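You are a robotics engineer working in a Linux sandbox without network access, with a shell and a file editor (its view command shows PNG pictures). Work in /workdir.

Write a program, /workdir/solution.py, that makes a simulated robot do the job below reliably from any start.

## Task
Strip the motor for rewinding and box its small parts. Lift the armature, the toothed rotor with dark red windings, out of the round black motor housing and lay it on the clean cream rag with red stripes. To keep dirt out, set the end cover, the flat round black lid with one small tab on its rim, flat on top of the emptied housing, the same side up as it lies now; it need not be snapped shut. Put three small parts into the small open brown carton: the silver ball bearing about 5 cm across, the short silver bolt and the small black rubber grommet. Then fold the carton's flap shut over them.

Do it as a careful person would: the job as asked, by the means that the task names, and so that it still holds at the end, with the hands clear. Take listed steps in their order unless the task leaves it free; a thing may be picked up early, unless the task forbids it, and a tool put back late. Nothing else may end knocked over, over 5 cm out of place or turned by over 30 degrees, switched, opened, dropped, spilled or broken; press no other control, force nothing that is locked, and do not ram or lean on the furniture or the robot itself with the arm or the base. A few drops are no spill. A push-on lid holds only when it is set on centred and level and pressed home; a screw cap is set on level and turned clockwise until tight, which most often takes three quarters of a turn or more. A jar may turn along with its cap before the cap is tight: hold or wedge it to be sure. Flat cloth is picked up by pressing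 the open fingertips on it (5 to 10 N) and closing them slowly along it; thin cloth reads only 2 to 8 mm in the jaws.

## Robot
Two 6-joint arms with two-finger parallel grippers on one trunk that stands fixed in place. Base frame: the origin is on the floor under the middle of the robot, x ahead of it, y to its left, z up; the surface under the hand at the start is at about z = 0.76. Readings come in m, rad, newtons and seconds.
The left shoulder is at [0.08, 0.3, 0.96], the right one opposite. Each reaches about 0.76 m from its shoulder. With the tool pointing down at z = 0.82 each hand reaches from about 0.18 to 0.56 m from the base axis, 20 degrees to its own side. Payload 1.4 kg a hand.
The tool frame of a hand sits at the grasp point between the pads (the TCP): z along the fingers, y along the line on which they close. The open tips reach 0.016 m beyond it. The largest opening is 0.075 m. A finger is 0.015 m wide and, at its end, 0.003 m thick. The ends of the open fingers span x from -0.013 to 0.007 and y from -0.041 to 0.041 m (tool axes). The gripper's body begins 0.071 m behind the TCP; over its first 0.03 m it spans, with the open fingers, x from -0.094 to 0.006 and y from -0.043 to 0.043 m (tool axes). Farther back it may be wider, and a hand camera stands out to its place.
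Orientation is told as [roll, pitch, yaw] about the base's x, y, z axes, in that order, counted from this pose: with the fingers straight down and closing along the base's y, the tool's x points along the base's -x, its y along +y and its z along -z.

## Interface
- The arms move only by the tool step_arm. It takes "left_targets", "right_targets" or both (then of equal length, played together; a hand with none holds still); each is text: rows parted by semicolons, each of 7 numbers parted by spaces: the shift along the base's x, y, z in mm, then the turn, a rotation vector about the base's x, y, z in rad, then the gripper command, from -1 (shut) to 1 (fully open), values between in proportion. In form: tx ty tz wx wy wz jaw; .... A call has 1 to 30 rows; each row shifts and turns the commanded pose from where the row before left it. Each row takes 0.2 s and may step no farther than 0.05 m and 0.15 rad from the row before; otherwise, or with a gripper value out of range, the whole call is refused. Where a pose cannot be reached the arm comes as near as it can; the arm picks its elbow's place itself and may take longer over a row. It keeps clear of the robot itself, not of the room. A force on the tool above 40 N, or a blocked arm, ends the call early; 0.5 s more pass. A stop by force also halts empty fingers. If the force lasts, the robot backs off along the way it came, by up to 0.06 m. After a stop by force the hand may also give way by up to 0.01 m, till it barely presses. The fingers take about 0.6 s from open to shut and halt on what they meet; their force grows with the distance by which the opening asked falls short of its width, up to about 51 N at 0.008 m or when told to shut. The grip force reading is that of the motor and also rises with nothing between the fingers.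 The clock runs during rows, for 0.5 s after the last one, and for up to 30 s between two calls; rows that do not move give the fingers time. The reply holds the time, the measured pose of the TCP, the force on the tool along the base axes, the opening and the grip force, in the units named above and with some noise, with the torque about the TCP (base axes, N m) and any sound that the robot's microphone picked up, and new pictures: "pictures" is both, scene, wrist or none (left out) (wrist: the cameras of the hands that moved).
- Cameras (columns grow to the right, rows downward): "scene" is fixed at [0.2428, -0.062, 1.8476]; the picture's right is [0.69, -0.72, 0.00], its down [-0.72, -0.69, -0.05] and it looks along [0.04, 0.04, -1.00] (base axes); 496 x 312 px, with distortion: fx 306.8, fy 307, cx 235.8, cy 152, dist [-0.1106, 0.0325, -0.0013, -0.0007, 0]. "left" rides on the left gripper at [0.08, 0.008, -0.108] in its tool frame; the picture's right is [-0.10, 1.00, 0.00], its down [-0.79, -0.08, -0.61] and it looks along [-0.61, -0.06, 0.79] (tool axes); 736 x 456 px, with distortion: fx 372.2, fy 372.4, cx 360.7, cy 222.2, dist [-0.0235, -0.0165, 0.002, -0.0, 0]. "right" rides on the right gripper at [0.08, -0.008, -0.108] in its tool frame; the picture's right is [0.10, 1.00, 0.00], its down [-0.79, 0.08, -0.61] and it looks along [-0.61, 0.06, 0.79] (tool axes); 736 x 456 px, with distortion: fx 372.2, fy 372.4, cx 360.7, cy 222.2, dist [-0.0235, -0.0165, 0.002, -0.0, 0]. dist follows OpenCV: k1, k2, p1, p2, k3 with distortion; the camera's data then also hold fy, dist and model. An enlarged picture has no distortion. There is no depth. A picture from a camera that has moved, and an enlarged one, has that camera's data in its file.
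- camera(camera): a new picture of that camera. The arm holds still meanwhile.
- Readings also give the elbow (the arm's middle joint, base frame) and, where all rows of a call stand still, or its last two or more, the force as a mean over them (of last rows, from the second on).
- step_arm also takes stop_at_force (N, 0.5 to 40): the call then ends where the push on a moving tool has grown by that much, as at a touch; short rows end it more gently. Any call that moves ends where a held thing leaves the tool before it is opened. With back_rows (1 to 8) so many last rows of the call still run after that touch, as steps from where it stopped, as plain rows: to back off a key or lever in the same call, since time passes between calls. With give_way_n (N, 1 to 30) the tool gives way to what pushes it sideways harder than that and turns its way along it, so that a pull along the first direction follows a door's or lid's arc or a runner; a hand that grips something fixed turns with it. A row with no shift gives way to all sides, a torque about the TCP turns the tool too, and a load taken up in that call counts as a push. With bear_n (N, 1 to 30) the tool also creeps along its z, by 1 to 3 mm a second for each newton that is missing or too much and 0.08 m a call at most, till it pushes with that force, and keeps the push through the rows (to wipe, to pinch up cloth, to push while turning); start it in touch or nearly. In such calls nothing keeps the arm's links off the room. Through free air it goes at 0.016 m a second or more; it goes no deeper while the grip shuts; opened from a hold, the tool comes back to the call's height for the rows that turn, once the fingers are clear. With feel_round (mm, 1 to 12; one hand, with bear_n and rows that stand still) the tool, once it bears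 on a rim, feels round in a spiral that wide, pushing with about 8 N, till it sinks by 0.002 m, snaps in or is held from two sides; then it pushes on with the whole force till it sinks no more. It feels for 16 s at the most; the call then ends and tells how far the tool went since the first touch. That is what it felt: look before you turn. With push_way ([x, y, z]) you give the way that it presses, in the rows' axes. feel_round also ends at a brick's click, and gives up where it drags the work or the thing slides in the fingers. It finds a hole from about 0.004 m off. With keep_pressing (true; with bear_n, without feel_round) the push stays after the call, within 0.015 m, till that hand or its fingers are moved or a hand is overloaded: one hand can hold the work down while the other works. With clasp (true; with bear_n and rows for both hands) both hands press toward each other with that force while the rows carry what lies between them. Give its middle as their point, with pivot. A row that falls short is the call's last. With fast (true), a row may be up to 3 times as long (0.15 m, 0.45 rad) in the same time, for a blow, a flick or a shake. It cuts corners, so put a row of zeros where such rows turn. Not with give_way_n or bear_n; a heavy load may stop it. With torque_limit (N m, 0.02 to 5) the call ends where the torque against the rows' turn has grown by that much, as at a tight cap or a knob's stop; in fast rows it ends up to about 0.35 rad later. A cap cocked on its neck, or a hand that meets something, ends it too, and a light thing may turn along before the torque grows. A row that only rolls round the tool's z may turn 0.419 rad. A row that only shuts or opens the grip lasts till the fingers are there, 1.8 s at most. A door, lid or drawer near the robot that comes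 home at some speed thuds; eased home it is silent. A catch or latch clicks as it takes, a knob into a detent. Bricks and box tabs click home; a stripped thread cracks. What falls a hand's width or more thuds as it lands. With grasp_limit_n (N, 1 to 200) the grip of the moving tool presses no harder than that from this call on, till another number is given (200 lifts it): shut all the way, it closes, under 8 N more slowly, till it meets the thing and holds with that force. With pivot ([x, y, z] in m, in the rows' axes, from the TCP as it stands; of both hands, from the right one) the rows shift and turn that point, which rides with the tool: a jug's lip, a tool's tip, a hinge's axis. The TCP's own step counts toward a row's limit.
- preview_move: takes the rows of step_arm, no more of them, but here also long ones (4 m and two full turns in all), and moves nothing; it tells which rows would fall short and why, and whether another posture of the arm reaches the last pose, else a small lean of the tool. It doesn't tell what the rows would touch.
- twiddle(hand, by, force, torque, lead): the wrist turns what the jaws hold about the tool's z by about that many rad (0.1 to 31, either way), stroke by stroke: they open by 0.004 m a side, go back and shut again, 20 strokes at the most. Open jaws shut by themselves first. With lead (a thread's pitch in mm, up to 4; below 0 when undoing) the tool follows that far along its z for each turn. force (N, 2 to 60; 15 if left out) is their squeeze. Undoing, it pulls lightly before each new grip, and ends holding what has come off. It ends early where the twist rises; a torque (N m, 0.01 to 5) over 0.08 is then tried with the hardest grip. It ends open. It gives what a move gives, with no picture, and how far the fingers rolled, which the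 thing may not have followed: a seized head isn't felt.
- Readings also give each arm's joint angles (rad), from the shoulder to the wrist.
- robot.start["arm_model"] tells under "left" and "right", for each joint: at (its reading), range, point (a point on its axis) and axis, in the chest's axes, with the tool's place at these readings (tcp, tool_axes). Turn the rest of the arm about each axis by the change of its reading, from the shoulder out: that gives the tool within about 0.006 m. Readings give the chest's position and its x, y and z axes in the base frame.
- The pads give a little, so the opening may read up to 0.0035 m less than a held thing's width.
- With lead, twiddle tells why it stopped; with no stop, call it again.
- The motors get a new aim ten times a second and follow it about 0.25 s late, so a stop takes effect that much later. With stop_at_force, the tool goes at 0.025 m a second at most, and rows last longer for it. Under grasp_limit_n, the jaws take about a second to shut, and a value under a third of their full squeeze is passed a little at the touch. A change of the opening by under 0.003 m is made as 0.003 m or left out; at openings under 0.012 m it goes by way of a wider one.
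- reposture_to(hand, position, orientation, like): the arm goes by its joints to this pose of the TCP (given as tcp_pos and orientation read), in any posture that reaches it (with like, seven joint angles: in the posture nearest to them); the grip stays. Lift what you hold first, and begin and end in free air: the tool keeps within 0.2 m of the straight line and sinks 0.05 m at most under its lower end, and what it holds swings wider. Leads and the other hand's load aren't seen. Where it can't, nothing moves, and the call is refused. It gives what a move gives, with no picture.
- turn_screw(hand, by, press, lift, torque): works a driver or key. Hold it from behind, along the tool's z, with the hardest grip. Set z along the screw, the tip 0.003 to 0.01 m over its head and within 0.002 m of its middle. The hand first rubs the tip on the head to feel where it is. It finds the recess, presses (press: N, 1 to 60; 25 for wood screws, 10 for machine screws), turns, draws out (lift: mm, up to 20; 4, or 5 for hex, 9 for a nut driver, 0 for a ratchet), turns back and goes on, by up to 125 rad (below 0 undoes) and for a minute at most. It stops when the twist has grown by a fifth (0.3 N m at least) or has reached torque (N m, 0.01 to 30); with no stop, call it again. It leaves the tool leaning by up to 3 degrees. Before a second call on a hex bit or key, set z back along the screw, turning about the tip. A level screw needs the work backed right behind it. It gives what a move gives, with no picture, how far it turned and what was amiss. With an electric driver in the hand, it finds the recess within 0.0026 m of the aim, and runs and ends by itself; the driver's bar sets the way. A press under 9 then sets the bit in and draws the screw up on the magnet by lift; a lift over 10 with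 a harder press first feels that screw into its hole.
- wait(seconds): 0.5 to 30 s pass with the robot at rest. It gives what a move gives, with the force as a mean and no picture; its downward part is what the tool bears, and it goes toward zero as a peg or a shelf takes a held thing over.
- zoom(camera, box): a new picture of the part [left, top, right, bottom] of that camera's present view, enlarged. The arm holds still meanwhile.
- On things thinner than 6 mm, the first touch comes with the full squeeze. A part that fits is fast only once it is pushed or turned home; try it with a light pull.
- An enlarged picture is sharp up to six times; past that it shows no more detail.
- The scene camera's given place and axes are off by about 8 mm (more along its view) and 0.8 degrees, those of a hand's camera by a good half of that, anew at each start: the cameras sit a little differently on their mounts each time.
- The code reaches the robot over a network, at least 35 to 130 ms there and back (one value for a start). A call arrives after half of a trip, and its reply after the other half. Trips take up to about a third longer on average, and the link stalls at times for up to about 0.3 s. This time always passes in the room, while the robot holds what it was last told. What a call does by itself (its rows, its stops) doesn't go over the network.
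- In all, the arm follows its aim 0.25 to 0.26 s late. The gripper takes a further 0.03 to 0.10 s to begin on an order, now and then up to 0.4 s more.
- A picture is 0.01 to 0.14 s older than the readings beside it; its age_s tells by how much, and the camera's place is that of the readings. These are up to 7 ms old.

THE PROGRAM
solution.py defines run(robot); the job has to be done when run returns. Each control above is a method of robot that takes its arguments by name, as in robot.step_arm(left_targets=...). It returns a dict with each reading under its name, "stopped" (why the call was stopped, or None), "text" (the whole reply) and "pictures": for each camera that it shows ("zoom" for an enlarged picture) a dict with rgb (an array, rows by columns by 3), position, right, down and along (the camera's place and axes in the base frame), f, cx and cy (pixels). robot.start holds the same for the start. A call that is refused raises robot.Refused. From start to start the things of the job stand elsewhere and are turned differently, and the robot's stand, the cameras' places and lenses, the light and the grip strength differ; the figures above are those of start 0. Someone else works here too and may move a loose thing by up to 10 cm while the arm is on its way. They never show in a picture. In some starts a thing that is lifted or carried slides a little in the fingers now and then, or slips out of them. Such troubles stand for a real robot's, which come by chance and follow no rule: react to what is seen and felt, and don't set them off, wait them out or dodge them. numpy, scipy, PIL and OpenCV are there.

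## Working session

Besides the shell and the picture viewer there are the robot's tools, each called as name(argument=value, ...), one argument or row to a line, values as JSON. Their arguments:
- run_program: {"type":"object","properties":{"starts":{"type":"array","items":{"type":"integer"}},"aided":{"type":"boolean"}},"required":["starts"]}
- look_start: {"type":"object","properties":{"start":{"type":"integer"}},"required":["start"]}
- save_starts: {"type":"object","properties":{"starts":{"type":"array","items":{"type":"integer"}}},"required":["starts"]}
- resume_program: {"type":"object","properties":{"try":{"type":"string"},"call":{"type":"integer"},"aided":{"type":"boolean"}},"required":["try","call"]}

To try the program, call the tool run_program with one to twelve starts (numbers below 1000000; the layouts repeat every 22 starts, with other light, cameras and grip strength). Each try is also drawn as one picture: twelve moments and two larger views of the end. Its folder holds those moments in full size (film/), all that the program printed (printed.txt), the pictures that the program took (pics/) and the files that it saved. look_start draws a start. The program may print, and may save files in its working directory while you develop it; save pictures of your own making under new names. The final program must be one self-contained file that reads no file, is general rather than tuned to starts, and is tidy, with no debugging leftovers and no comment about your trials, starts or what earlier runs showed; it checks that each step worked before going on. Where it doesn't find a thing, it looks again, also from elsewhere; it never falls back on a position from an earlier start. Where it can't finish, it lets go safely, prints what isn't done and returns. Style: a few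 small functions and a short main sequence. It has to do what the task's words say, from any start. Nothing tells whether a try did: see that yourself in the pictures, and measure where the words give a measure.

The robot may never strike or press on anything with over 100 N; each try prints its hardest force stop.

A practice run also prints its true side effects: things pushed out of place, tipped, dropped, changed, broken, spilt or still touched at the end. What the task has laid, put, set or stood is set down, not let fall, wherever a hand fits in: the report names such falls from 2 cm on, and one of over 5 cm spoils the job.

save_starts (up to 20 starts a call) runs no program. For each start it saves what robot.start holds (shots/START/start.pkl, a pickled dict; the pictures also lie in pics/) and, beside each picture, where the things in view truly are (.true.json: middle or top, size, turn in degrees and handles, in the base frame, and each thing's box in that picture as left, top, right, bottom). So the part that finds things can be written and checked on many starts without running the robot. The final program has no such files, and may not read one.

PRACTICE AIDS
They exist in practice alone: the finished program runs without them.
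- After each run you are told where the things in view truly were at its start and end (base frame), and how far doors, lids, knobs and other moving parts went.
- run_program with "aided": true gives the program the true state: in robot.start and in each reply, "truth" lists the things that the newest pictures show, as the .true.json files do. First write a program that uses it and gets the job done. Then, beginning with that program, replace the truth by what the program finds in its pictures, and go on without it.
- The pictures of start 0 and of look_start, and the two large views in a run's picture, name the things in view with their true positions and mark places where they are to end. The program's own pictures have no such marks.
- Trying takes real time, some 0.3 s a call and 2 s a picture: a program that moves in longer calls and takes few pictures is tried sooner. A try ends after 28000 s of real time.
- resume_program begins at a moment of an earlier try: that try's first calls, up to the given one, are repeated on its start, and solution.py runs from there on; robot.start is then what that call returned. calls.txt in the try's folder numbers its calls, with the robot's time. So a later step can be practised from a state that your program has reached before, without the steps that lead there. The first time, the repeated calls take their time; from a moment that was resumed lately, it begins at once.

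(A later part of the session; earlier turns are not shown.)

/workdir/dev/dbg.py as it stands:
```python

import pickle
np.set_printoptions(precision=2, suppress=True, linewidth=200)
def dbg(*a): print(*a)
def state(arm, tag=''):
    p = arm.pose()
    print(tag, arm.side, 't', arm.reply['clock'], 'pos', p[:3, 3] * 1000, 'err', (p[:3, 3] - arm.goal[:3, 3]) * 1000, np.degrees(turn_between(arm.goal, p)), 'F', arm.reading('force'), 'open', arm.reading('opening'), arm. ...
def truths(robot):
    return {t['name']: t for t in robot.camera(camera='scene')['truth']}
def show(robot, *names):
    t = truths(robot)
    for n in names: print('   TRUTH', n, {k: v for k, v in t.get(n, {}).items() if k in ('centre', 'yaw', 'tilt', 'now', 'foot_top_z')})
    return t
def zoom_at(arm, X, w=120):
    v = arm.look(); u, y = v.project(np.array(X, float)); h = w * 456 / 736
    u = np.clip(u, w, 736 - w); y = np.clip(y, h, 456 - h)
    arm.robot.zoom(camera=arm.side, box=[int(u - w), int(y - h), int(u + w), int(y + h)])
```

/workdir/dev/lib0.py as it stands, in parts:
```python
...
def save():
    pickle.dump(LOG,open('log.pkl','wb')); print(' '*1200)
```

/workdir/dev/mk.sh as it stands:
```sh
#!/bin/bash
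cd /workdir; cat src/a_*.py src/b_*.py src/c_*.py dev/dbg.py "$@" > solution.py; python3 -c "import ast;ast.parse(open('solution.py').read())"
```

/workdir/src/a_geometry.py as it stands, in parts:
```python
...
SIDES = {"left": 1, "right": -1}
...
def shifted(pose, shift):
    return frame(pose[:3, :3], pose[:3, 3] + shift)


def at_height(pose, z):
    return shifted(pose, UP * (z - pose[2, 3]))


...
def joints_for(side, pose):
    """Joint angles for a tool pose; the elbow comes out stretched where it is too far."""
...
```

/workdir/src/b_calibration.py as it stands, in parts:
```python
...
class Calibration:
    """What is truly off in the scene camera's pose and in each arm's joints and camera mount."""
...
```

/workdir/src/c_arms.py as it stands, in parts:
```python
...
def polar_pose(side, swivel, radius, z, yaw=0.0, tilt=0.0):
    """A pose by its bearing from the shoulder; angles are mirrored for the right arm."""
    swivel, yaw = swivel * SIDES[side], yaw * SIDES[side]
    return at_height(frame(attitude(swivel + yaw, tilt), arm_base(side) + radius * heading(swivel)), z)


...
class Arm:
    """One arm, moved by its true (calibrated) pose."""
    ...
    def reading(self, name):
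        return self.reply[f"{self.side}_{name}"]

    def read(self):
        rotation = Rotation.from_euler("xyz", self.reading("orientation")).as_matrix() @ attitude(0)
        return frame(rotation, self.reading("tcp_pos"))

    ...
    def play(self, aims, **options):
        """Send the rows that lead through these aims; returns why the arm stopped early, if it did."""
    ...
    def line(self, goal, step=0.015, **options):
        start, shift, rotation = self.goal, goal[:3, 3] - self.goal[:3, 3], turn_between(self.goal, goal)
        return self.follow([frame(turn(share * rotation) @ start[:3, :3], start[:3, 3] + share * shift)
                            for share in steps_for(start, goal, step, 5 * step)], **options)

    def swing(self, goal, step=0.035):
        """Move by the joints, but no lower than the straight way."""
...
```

View /workdir/tmp/a.png

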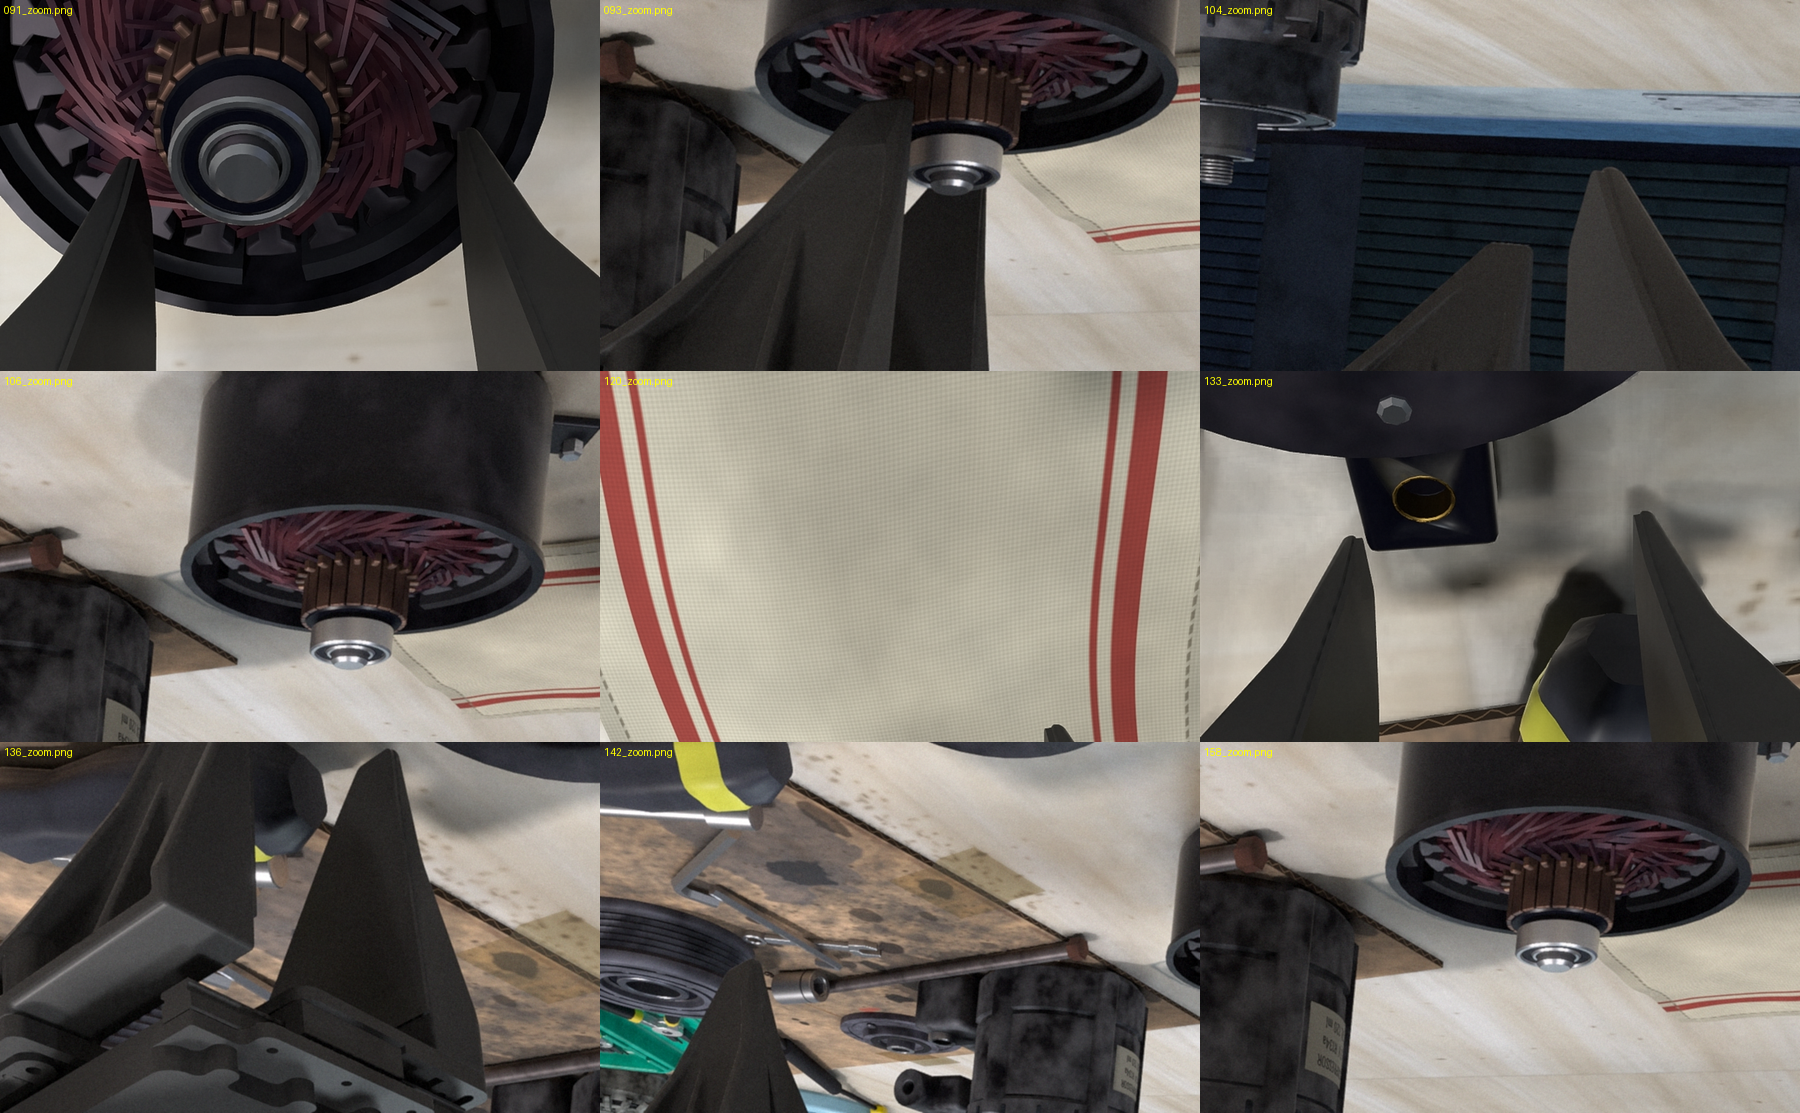

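```bash
cd /workdir; cat > dev/e4.py <<'E'
def run(robot):
    cal = Calibration(); L, R = arms = [Arm(robot, s, cal) for s in SIDES]
    log=[]
    def rec(a,tag): log.append((a.side,tag,a.reply['clock'],joints_for(a.side,a.aim),joints_for(a.side,a.read()),a.reading('force')))
    for a in arms: a.line(at_height(a.goal,0.96))
    for a,P in ((L,polar_pose('left',0.35,0.3,0.83)),(L,polar_pose('left',0.35,0.43,0.82,0.5,0.25)),(R,polar_pose('right',0.3,0.5,0.82,0,0.35))):
        a.swing(at_height(P,0.92)); a.line(P); rec(a,'start')
        for ax,n in ((2,3),(0,0),(1,0)):
            d=np.eye(3)[ax]
            for s in [-3]*6+[3]*10+[-3]*4:
                a.line(shifted(a.goal,d*s/1000)); rec(a,'xyz'[ax])
        robot.wait(seconds=3); a.play([a.aim]); rec(a,'wait')
        a.line(at_height(P,0.92))
    pickle.dump(log,open('log.pkl','wb')); print(' '*1200)
E
dev/mk.sh dev/e4.py
```

```text
(no output)
```

run_program(
  starts=[0],
)

```text
start 0: the program ran to its end; ended at 177 s after 197 calls; force stops 0; side effects: none; picture: runs/010_start0/film.png
truly, at the start (base frame, m): motor armature middle [0.43, 0.23, 0.797], turned -90.0 degrees; clean cream rag middle [0.373, 0.438, 0.761], its own corners [[0.266, 0.535, 0.761], [0.275, 0.338, 0.761], [0.473, 0.345, 0.762], [0.465, 0.542, 0.761]], 100% lying open; motor end cover middle [0.471, 0.05, 0.774], turned -90.0 degrees; motor housing middle [0.43, 0.224, 0.783], turned -90.0 degrees; old bearing middle [0.323, 0.235, 0.767], turned 167.0 degrees; small open carton middle [0.336, -0.17, 0.817], turned 10.0 degrees; rubber grommet middle [0.238, 0.114, 0.771], turned -132.0 degrees; short bolt middle [0.324, 0.165, 0.764], turned -77.0 degrees; carton flap middle [0.325, -0.104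, 0.881], turned to 11.7 degrees (shut 180.0, open 0.0); air-con compressor middle [0.622, 0.345, 0.833], turned -90.0 degrees; small pry bar middle [0.675, 0.291, 0.767], turned 4.0 degrees; grey screwdriver middle [0.648, 0.061, 0.776], turned -13.0 degrees; extension bar middle [0.648, 0.101, 0.768], turned -22.0 degrees; small spanner middle [0.71, 0.238, 0.765], turned -30.0 degrees; small hex key middle [0.715, 0.215, 0.766], turned -92.0 degrees; medium hex key middle [0.679, 0.151, 0.766], turned -160.0 degrees
truly, at the end (base frame, m): motor armature middle [0.43, 0.23, 0.797], turned -90.0 degrees; clean cream rag middle [0.373, 0.438, 0.761], its own corners [[0.266, 0.535, 0.761], [0.275, 0.338, 0.761], [0.473, 0.345, 0.762], [0.465, 0.542, 0.761]], 100% lying open; motor end cover middle [0.471, 0.05, 0.774], turned -90.0 degrees; motor housing middle [0.43, 0.224, 0.783], turned -90.0 degrees; old bearing middle [0.323, 0.235, 0.767], turned 167.0 degrees; small open carton middle [0.336, -0.17, 0.817], turned 10.0 degrees; rubber grommet middle [0.238, 0.114, 0.771], turned -132.0 degrees; short bolt middle [0.324, 0.165, 0.764], turned -77.0 degrees; carton flap middle [0.325, -0.104, 0.881], turned to 11.7 degrees (shut 180.0, open 0.0); compressor pulley seat middle [0.604, 0.347, 0.863], turned to 0.0 degrees (shut 0.0, open 360.0); air-con compressor middle [0.622, 0.345, 0.833], turned -90.0 degrees; small pry bar middle [0.675, 0.291, 0.767], turned 4.0 degrees; vice jaw middle [0.38, -0.718, 0.83], slid to -0.0 (shut 0.0, open 0.08); small spanner middle [0.71, 0.238, 0.765], turned -30.0 degrees; clutch plate middle [0.784, 0.404, 0.771], turned -90.0 degrees; small hex key middle [0.715, 0.215, 0.766], turned -92.0 degrees
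truly, parts that move: carton flap turns from 180 (shut) to 0 (open) degrees: 11.7 at the start, 11.7 to 11.7 on the way, 11.7 at the end; vice jaw slides from 0 (shut) to 80 (open) mm: -0 at the start, -0 to -0 on the way, -0 at the end; compressor pulley seat turns from 0 (shut) to 360 (open) degrees: 0 at the start, 0 to 0 on the way, 0 at the end
```

```bash
cd /workdir; cat > dev/plot.py <<'E'
import numpy as np, cv2
from PIL import Image
def plots(series,cols,w=300,h=220,out='/workdir/tmp/a.png'):
    ims=[]
    for title,curves in series:
        im=np.full((h,w,3),255,np.uint8); A=np.concatenate([np.c_[c] for c in curves]); lo,hi=A.min(0),A.max(0)+1e-9
        for k,c in enumerate(curves):
            P=((np.c_[c]-lo)/(hi-lo)*[w-20,-(h-45)]+[10,h-10]).astype(np.int32); col=[(200,0,0),(0,140,0),(0,0,220),(0,0,0)][k%4]
            cv2.polylines(im,[P],False,col,1,cv2.LINE_AA)
            for p in P: cv2.circle(im,tuple(map(int,p)),2,col,-1)
        cv2.putText(im,title,(2,12),0,0.4,(0,0,0)); cv2.putText(im,'x %.0f..%.0f y %.0f..%.0f'%(lo[0],hi[0],lo[1],hi[1]),(2,26),0,0.4,(0,0,0)); im[:,-1]=0; im[-1]=0; ims.append(im)
    while len(ims)%cols: ims.append(ims[0]*0)
    Image.fromarray(np.vstack([np.hstack(ims[i:i+cols]) for i in range(0,len(ims),cols)])).save(out)
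E
python3 - <<'E'
import sys,glob,pickle; sys.path.insert(0,'dev')
from plot import *
log=pickle.load(open(sorted(glob.glob('runs/*/log.pkl'))[-1],'rb')); S=[]
for b in range(3):
    B=log[62*b:62*b+62]; A=np.array([x[3] for x in B])*1000; Q=np.array([x[4] for x in B])*1000
    for j in range(5):
        S.append((f'pose{b} J{j} aim-read vs read',[(Q[k:k+21,j],(A-Q)[k:k+21,j]) for k in (0,20,40)]))
    print((Q[-1]-Q[-2]).round(1))
plots(S,5,340,280)
E
```

```text
[-2.1 -0.8  2.2 -1.3 -0.  -2.1]
[ 0.4  2.1 -0.7  1.3 -1.5  0.1]
[ 0.1  0.9 -3.3  2.4 -1.   0.1]
```

View /workdir/tmp/a.png

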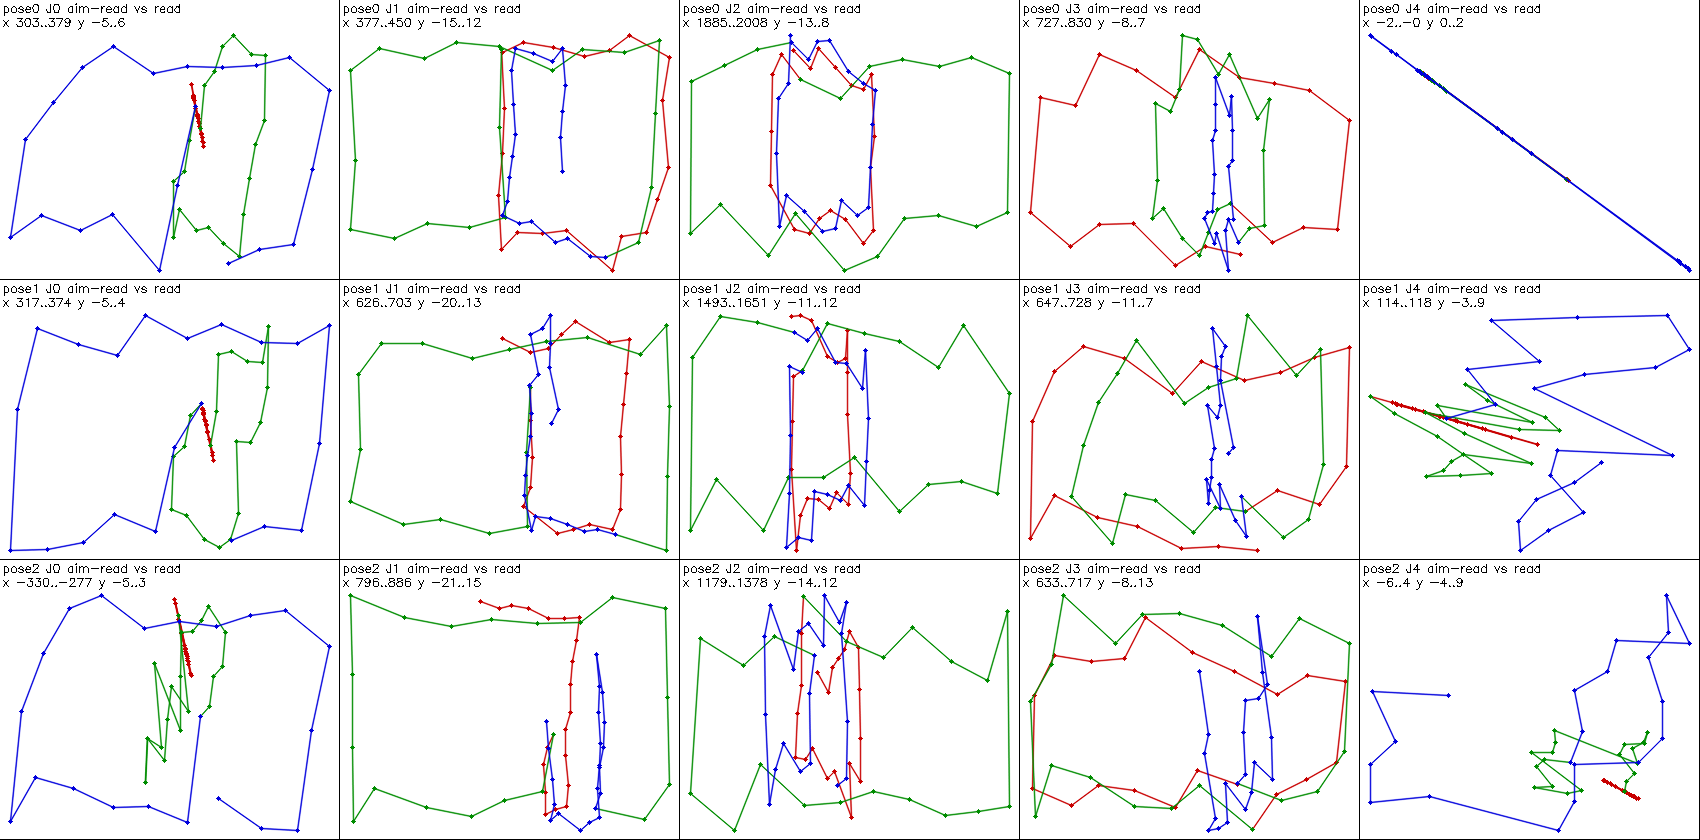

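```bash
cd /workdir; ls; ls dev src runs; cat src/a_geometry.py
```

```text
dev
pics
runs
shots
solution.py
src
start0
tmp
dev:
ba.py
ba2.py
dbg.py
e1.py
e2.py
e3.py
e4.py
fit.py
fr.py
kin.py
lib0.py
mk.sh
mont.py
plot.py
tc.py
tips.py
truth.py

runs:
002_start1
004_start0
005_start0
006_start0
007_start11
008_start3
008_start6
008_start8
009_start0
010_start0

src:
a_geometry.py
b_calibration.py
c_arms.py
"""Strip the motor and box its small parts."""
import cv2
import numpy as np
from scipy.optimize import least_squares
from scipy.spatial.transform import Rotation

TABLE = 0.76
UP = np.array([0.0, 0.0, 1.0])
SIDES = {"left": 1, "right": -1}


class Trouble(Exception):
    """A step did not work out."""


# ---------------------------------------------------------------- geometry

def turn(vector):
    return cv2.Rodrigues(np.asarray(vector, float))[0]


def turn_between(a, b):
    return Rotation.from_matrix(b[:3, :3] @ a[:3, :3].T).as_rotvec()


def frame(rotation=np.eye(3), position=(0, 0, 0)):
    pose = np.eye(4)
    pose[:3, :3], pose[:3, 3] = rotation, position
    return pose


def apply(pose, points):
    return np.asarray(points) @ pose[:3, :3].T + pose[:3, 3]


def shifted(pose, shift):
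    return frame(pose[:3, :3], pose[:3, 3] + shift)


def at_height(pose, z):
    return shifted(pose, UP * (z - pose[2, 3]))


def heading(angle):
    return np.array([np.cos(angle), np.sin(angle), 0.0])


def attitude(yaw, tilt=0.0, bank=0.0):
    """Fingers down, camera opposite to yaw; tilt swings the tips toward yaw, bank to its left."""
    return turn([0, 0, yaw]) @ turn([0, -tilt, 0]) @ turn([bank, 0, 0]) @ np.diag([-1.0, 1, -1])


# Joints: swivel, shoulder, elbow, wrist pitch, wrist yaw, roll.
UPPER, FORE, FORE_BEND, WRIST, OUTSET = 0.264, 0.2522, 0.2396, 0.074, 0.02
WRIST_TO_TCP = np.array([0.044, 0.0, 0.1665])
JOINT_LOW = np.array([-2.4, -1.3, 0.55, -1.4, -1.4, -1.98])
JOINT_HIGH = np.array([2.4, 1.95, 2.85, 1.43, 1.4, 1.98])


def arm_base(side):
    return np.array([0.06, 0.3 * SIDES[side], 0.96])


def tool_pose(side, joints):
    swivel, shoulder, elbow, pitch, yaw, roll = joints
    angles = np.array([shoulder, shoulder + elbow - FORE_BEND, shoulder + elbow + pitch])
    links = np.array([UPPER, FORE, WRIST])
    plane = turn([0, 0, swivel])
    wrist = arm_base(side) + plane @ [OUTSET + links @ np.sin(angles), 0, links @ np.cos(angles)]
    rotation = plane @ turn([0, angles[2], 0]) @ turn([-yaw, 0, 0]) @ turn([0, 0, roll])
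    return frame(rotation, wrist + rotation @ WRIST_TO_TCP)


def joints_for(side, pose):
    """Joint angles for a tool pose; the elbow comes out stretched where it is too far."""
    wrist = pose[:3, 3] - pose[:3, :3] @ WRIST_TO_TCP - arm_base(side)
    swivel = np.arctan2(wrist[1], wrist[0])
    local = turn([0, 0, -swivel]) @ pose[:3, :3]
    total = np.arctan2(local[0, 2], local[2, 2]) % (2 * np.pi)
    out = np.hypot(*wrist[:2]) - OUTSET - WRIST * np.sin(total)
    rise = wrist[2] - WRIST * np.cos(total)
    bend = np.arccos(np.clip((out ** 2 + rise ** 2 - UPPER ** 2 - FORE ** 2) / (2 * UPPER * FORE), -1, 1))
    shoulder = np.arctan2(out, rise) - np.arctan2(FORE * np.sin(bend), UPPER + FORE * np.cos(bend))
    elbow = bend + FORE_BEND
    across = np.array([np.cos(total), 0, -np.sin(total)]) @ local
    return np.array([swivel, shoulder, elbow, total - shoulder - elbow,
                     np.arcsin(np.clip(local[1, 2], -1, 1)), np.arctan2(-across[1], across[0])])


def gravity_levers(joints):
    """Rough share of its greatest gravity load that each joint bears."""
    _, shoulder, elbow, pitch, yaw, _ = joints
    total = shoulder + elbow + pitch
    hand = np.sin(total) * np.cos(yaw)
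    fore = 0.75 * np.sin(shoulder + elbow - FORE_BEND) + 0.25 * hand
    return np.array([0, 0.6 * np.sin(shoulder) + 0.5 * fore, fore, hand, np.sin(yaw), 0])


# ---------------------------------------------------------------- pictures

class View:
    """A picture with the pose of its camera."""

    def __init__(self, picture):
        self.rgb = picture["rgb"]
        axes = np.column_stack([picture["right"], picture["down"], picture["along"]])
        self.given = frame(Rotation.from_matrix(axes).as_matrix(), picture["position"])
        self.pose = self.given
        self.lens = np.array([[picture["f"], 0, picture["cx"]],
                              [0, picture.get("fy", picture["f"]), picture["cy"]], [0, 0, 1]])
        self.dist = np.array(picture.get("dist", np.zeros(5)), float)
        self.free = np.ones(self.rgb.shape[:2], np.uint8)

    def project(self, points):
        local = (np.asarray(points) - self.pose[:3, 3]) @ self.pose[:3, :3]
        depth = np.maximum(local[..., 2], 1e-4)
        x, y = local[..., 0] / depth, local[..., 1] / depth
        k1, k2, p1, p2, _ = self.dist
        r2 = np.minimum(x * x + y * y, 2.0)
        scale = 1 + k1 * r2 + k2 * r2 * r2
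        u = x * scale + 2 * p1 * x * y * (r2 < 2) + p2 * (r2 + 2 * x * x) * (r2 < 2)
        v = y * scale + 2 * p2 * x * y * (r2 < 2) + p1 * (r2 + 2 * y * y) * (r2 < 2)
        return np.stack([u, v], -1) * np.diag(self.lens)[:2] + self.lens[:2, 2]

    def rays(self, pixels):
        """Unit rays in the camera's own axes."""
        flat = cv2.undistortPoints(np.asarray(pixels, float).reshape(-1, 1, 2), self.lens, self.dist)[:, 0]
        rays = np.column_stack([flat, np.ones(len(flat))])
        return rays / np.linalg.norm(rays, axis=1, keepdims=True)

    def sample(self, points):
        """Colours at a 2-D array of points, and each one's weight (0 where it is not in sight)."""
        u, v = np.moveaxis(self.project(points).clip(-9, 9999).astype(np.float32), -1, 0)
        rows, columns = self.free.shape
        inset = np.minimum(np.minimum(u, columns - 1 - u), np.minimum(v, rows - 1 - v)).clip(0)
        colours = cv2.remap(self.rgb.astype(np.float32), u, v, cv2.INTER_LINEAR)
        return colours, inset * cv2.remap(self.free, u, v, cv2.INTER_NEAREST)


class Mosaic:
    """Enlarged parts of the scene camera's view, read like one picture."""

    def __init__(self, views):
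        self.views = views
        self.pose = views[0].pose

    def sample(self, points):
        colours, weights = np.zeros(points.shape, np.float32), np.zeros(points.shape[:2], np.float32)
        for view in self.views:
            colour, weight = view.sample(points)
            colours += colour * weight[..., None]
            weights += weight
        return colours / np.maximum(weights, 1e-6)[..., None], weights


def grid(centre, half, z, step):
    """Level lattice of points; rows run along x and columns along y."""
    half = np.broadcast_to(half, 2)
    x, y = (centre[i] + step * np.arange(-round(half[i] / step), round(half[i] / step) + 1) for i in (0, 1))
    return np.stack(np.broadcast_arrays(x[:, None], y[None], z), -1)


def blur(image, sigma):
    return cv2.GaussianBlur(image.astype(np.float32), (0, 0), sigma)


def peak(scores):
    """Best score and its place, to a fraction of a cell (None at the border)."""
    i, j = np.unravel_index(scores.argmax(), scores.shape)
    if not (0 < i < scores.shape[0] - 1 and 0 < j < scores.shape[1] - 1):
        return scores[i, j], None
    lines = scores[i - 1:i + 2, j], scores[i, j - 1:j + 2]
    return scores[i, j], np.array([i, j]) + [0.5 * (a - c) / min(a - 2 * b + c, -1e-9) for a, b, c in lines]
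```

```bash
cd /workdir; cat src/b_calibration.py
```

```text
# ---------------------------------------------------------------- calibration

BENCH_MIDDLE, BENCH_HALF = np.array([0.5, 0.05, TABLE]), np.array([0.34, 0.62])
FINGERTIPS = np.array([[0.006, -0.039, 0.015], [0.006, 0.039, 0.015]])


class Calibration:
    """What is truly off in the scene camera's pose and in each arm's joints and camera mount."""

    SPREAD = np.concatenate([[0.01] * 3, [0.008] * 3] + 2 * [
        [0.008, 0.012, 0.012, 0.05, 0.03, 0.04], [0.015] * 6, [0.005] * 3, [0.004] * 3])

    def __init__(self):
        self.values = np.zeros(len(self.SPREAD))

    def part(self, side):
        return self.values[6:24] if side == "left" else self.values[24:]

    def scene(self, given):
        return frame(turn(self.values[:3]) @ given[:3, :3], given[:3, 3] + self.values[3:6])

    def joint_error(self, side, joints):
        return self.part(side)[:6] + self.part(side)[6:12] * gravity_levers(joints)

    def tool(self, side, read):
        joints = joints_for(side, read)
        return tool_pose(side, joints + self.joint_error(side, joints))

    def mount(self, side, read, given):
        """The hand camera's pose in the tool frame."""
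        nominal, error = np.linalg.inv(read) @ given, self.part(side)[12:]
        return frame(turn(error[:3]) @ nominal[:3, :3], nominal[:3, 3] + error[3:])

    def place(self, view):
        view.pose = self.tool(view.side, view.read) @ self.mount(view.side, view.read, view.given)
        return view

    def misfit(self, scene, views):
        """Millimetres by which the hand cameras' sight lines miss the matched spots of the table."""
        eye, parts = self.scene(scene), []
        for view in views:
            rays = view.scene_rays @ eye[:3, :3].T
            spots = eye[:3, 3] + rays * (TABLE - eye[2, 3]) / rays[:, 2:]
            parts.append(sight_gap(apply(np.linalg.inv(self.place(view).pose), spots), view.own_rays))
        return np.concatenate(parts)

    def fit(self, scene, views, tips):
        def residuals(scaled):
            self.values = scaled * self.SPREAD
            misfit = self.misfit(scene, views)
            parts = [scaled, np.sign(misfit) * np.sqrt(np.sqrt(1 + (misfit / 0.8) ** 2) - 1)]
            for side, (view, rays) in tips.items():
                mount = self.mount(side, view.read, view.given)
                parts.append(sight_gap(apply(np.linalg.inv(mount), FINGERTIPS), rays) / 0.2)
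            return np.concatenate(parts)
        self.values = least_squares(residuals, self.values / self.SPREAD, max_nfev=40, ftol=1e-4).x * self.SPREAD
        return np.median(np.abs(self.misfit(scene, views)))


def sight_gap(points, rays):
    return 1000 * (points - rays * points[:, 2:] / rays[:, 2:])[:, :2].ravel()


def grain(colours, weights):
    """Fine texture, freed of shading and contrast."""
    gray = np.log(colours.mean(2) + 8)
    band = blur(gray, 1) - blur(gray, 4)
    return band / (np.sqrt(blur(band ** 2, 5)) + 0.008) * cv2.erode((weights > 0).astype(np.uint8), np.ones((7, 7)))


def match_table(view, mosaic, chart, reach):
    """Pair a few spots of a hand picture with the same spots on the scene camera's chart of the table."""
    points, bare, chart_grain = chart
    step = points[1, 0, 0] - points[0, 0, 0]
    half, search = 16, int(reach / step)
    colours, weights = view.sample(points)
    weights = weights * (np.linalg.norm(points - view.pose[:3, 3], axis=2) < 0.48)
    texture, edge = grain(colours, weights), half + search
    seen = cv2.blur(((weights > 0) & (colours.mean(2) > 40)).astype(np.float32), (2 * half + 7,) * 2) > 0.93
    padded, own, found = np.pad(chart_grain, edge), [], []
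    for i, j in np.argwhere((seen & bare)[half:-half:12, half:-half:12]) * 12 + half:
        scores = cv2.matchTemplate(padded[i:i + 2 * edge + 1, j:j + 2 * edge + 1],
                                   texture[i - half:i + half + 1, j - half:j + half + 1], cv2.TM_CCOEFF_NORMED)
        score, place = peak(scores)
        if place is not None and score > 0.3:
            own.append(points[i, j, :2] / step)
            found.append(own[-1] + place - search)
    if len(own) < 20:
        return False
    warp, agree = cv2.findHomography(np.array(own), np.array(found), cv2.RANSAC, 1.2)
    if warp is None or agree.sum() < max(20, 0.25 * len(own)):
        return False
    own = np.array(own, np.float32)[agree.ravel() > 0]
    own = cv2.kmeans(own, 8, None, (cv2.TERM_CRITERIA_MAX_ITER, 10, 0), 1, cv2.KMEANS_PP_CENTERS)[2]
    found = cv2.perspectiveTransform(own[None], warp)[0]
    view.own_rays, view.scene_rays = (apply(np.linalg.inv(pose), np.column_stack([spots * step, [TABLE] * 8]))
                                      for pose, spots in ((view.pose, own), (mosaic.pose, found)))
    return True


def table_chart(mosaic, step, bare_only):
    """Points of the table, which of them to match, and their texture."""
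    points = grid(BENCH_MIDDLE, BENCH_HALF, TABLE, step)
    colours, weights = mosaic.sample(points)
    tint = blur(colours, 0.002 / step) / wood_colour(colours, weights) + 1e-3
    bare = (tint.min(2) > 0.4) & (tint[..., 0] / tint[..., 2] < 1.17)
    return points, (blur(bare, 0.008 / step) > 0.97) | (not bare_only), grain(colours, weights)


def wood_colour(colours, weights):
    seen = colours[weights > 0]
    low, high = np.percentile(seen.sum(1), [60, 90])
    return np.median(seen[(seen.sum(1) >= low) & (seen.sum(1) <= high)], 0)


def hand_outline(views):
    """The hand is what stays dark in all its camera's pictures."""
    bright = np.percentile([view.rgb.mean(2) for view in views], 85, axis=0)
    return bright, bright < 0.5 * np.median(bright[:bright.shape[0] // 3])


def fingertip_rays(view, bright):
    pixels = []
    for u, v in view.project(apply(view.read, FINGERTIPS)):
        left, top = int(u) - 40, int(v) - 40
        window = cv2.resize(bright[top:top + 80, left:left + 80].astype(np.float32), None, fx=4, fy=4)
        dark = (window < np.percentile(window, [2, 60]).mean()).astype(np.uint8)
        _, labels, stats, _ = cv2.connectedComponentsWithStats(dark)
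        rows, columns = np.nonzero(labels == 1 + stats[1:, cv2.CC_STAT_AREA].argmax())
        pixels.append((np.array([columns[rows < rows.min() + 12].mean() + 0.5, rows.min()]) / 4 - 0.5) + [left, top])
    return view.rays(pixels)
```

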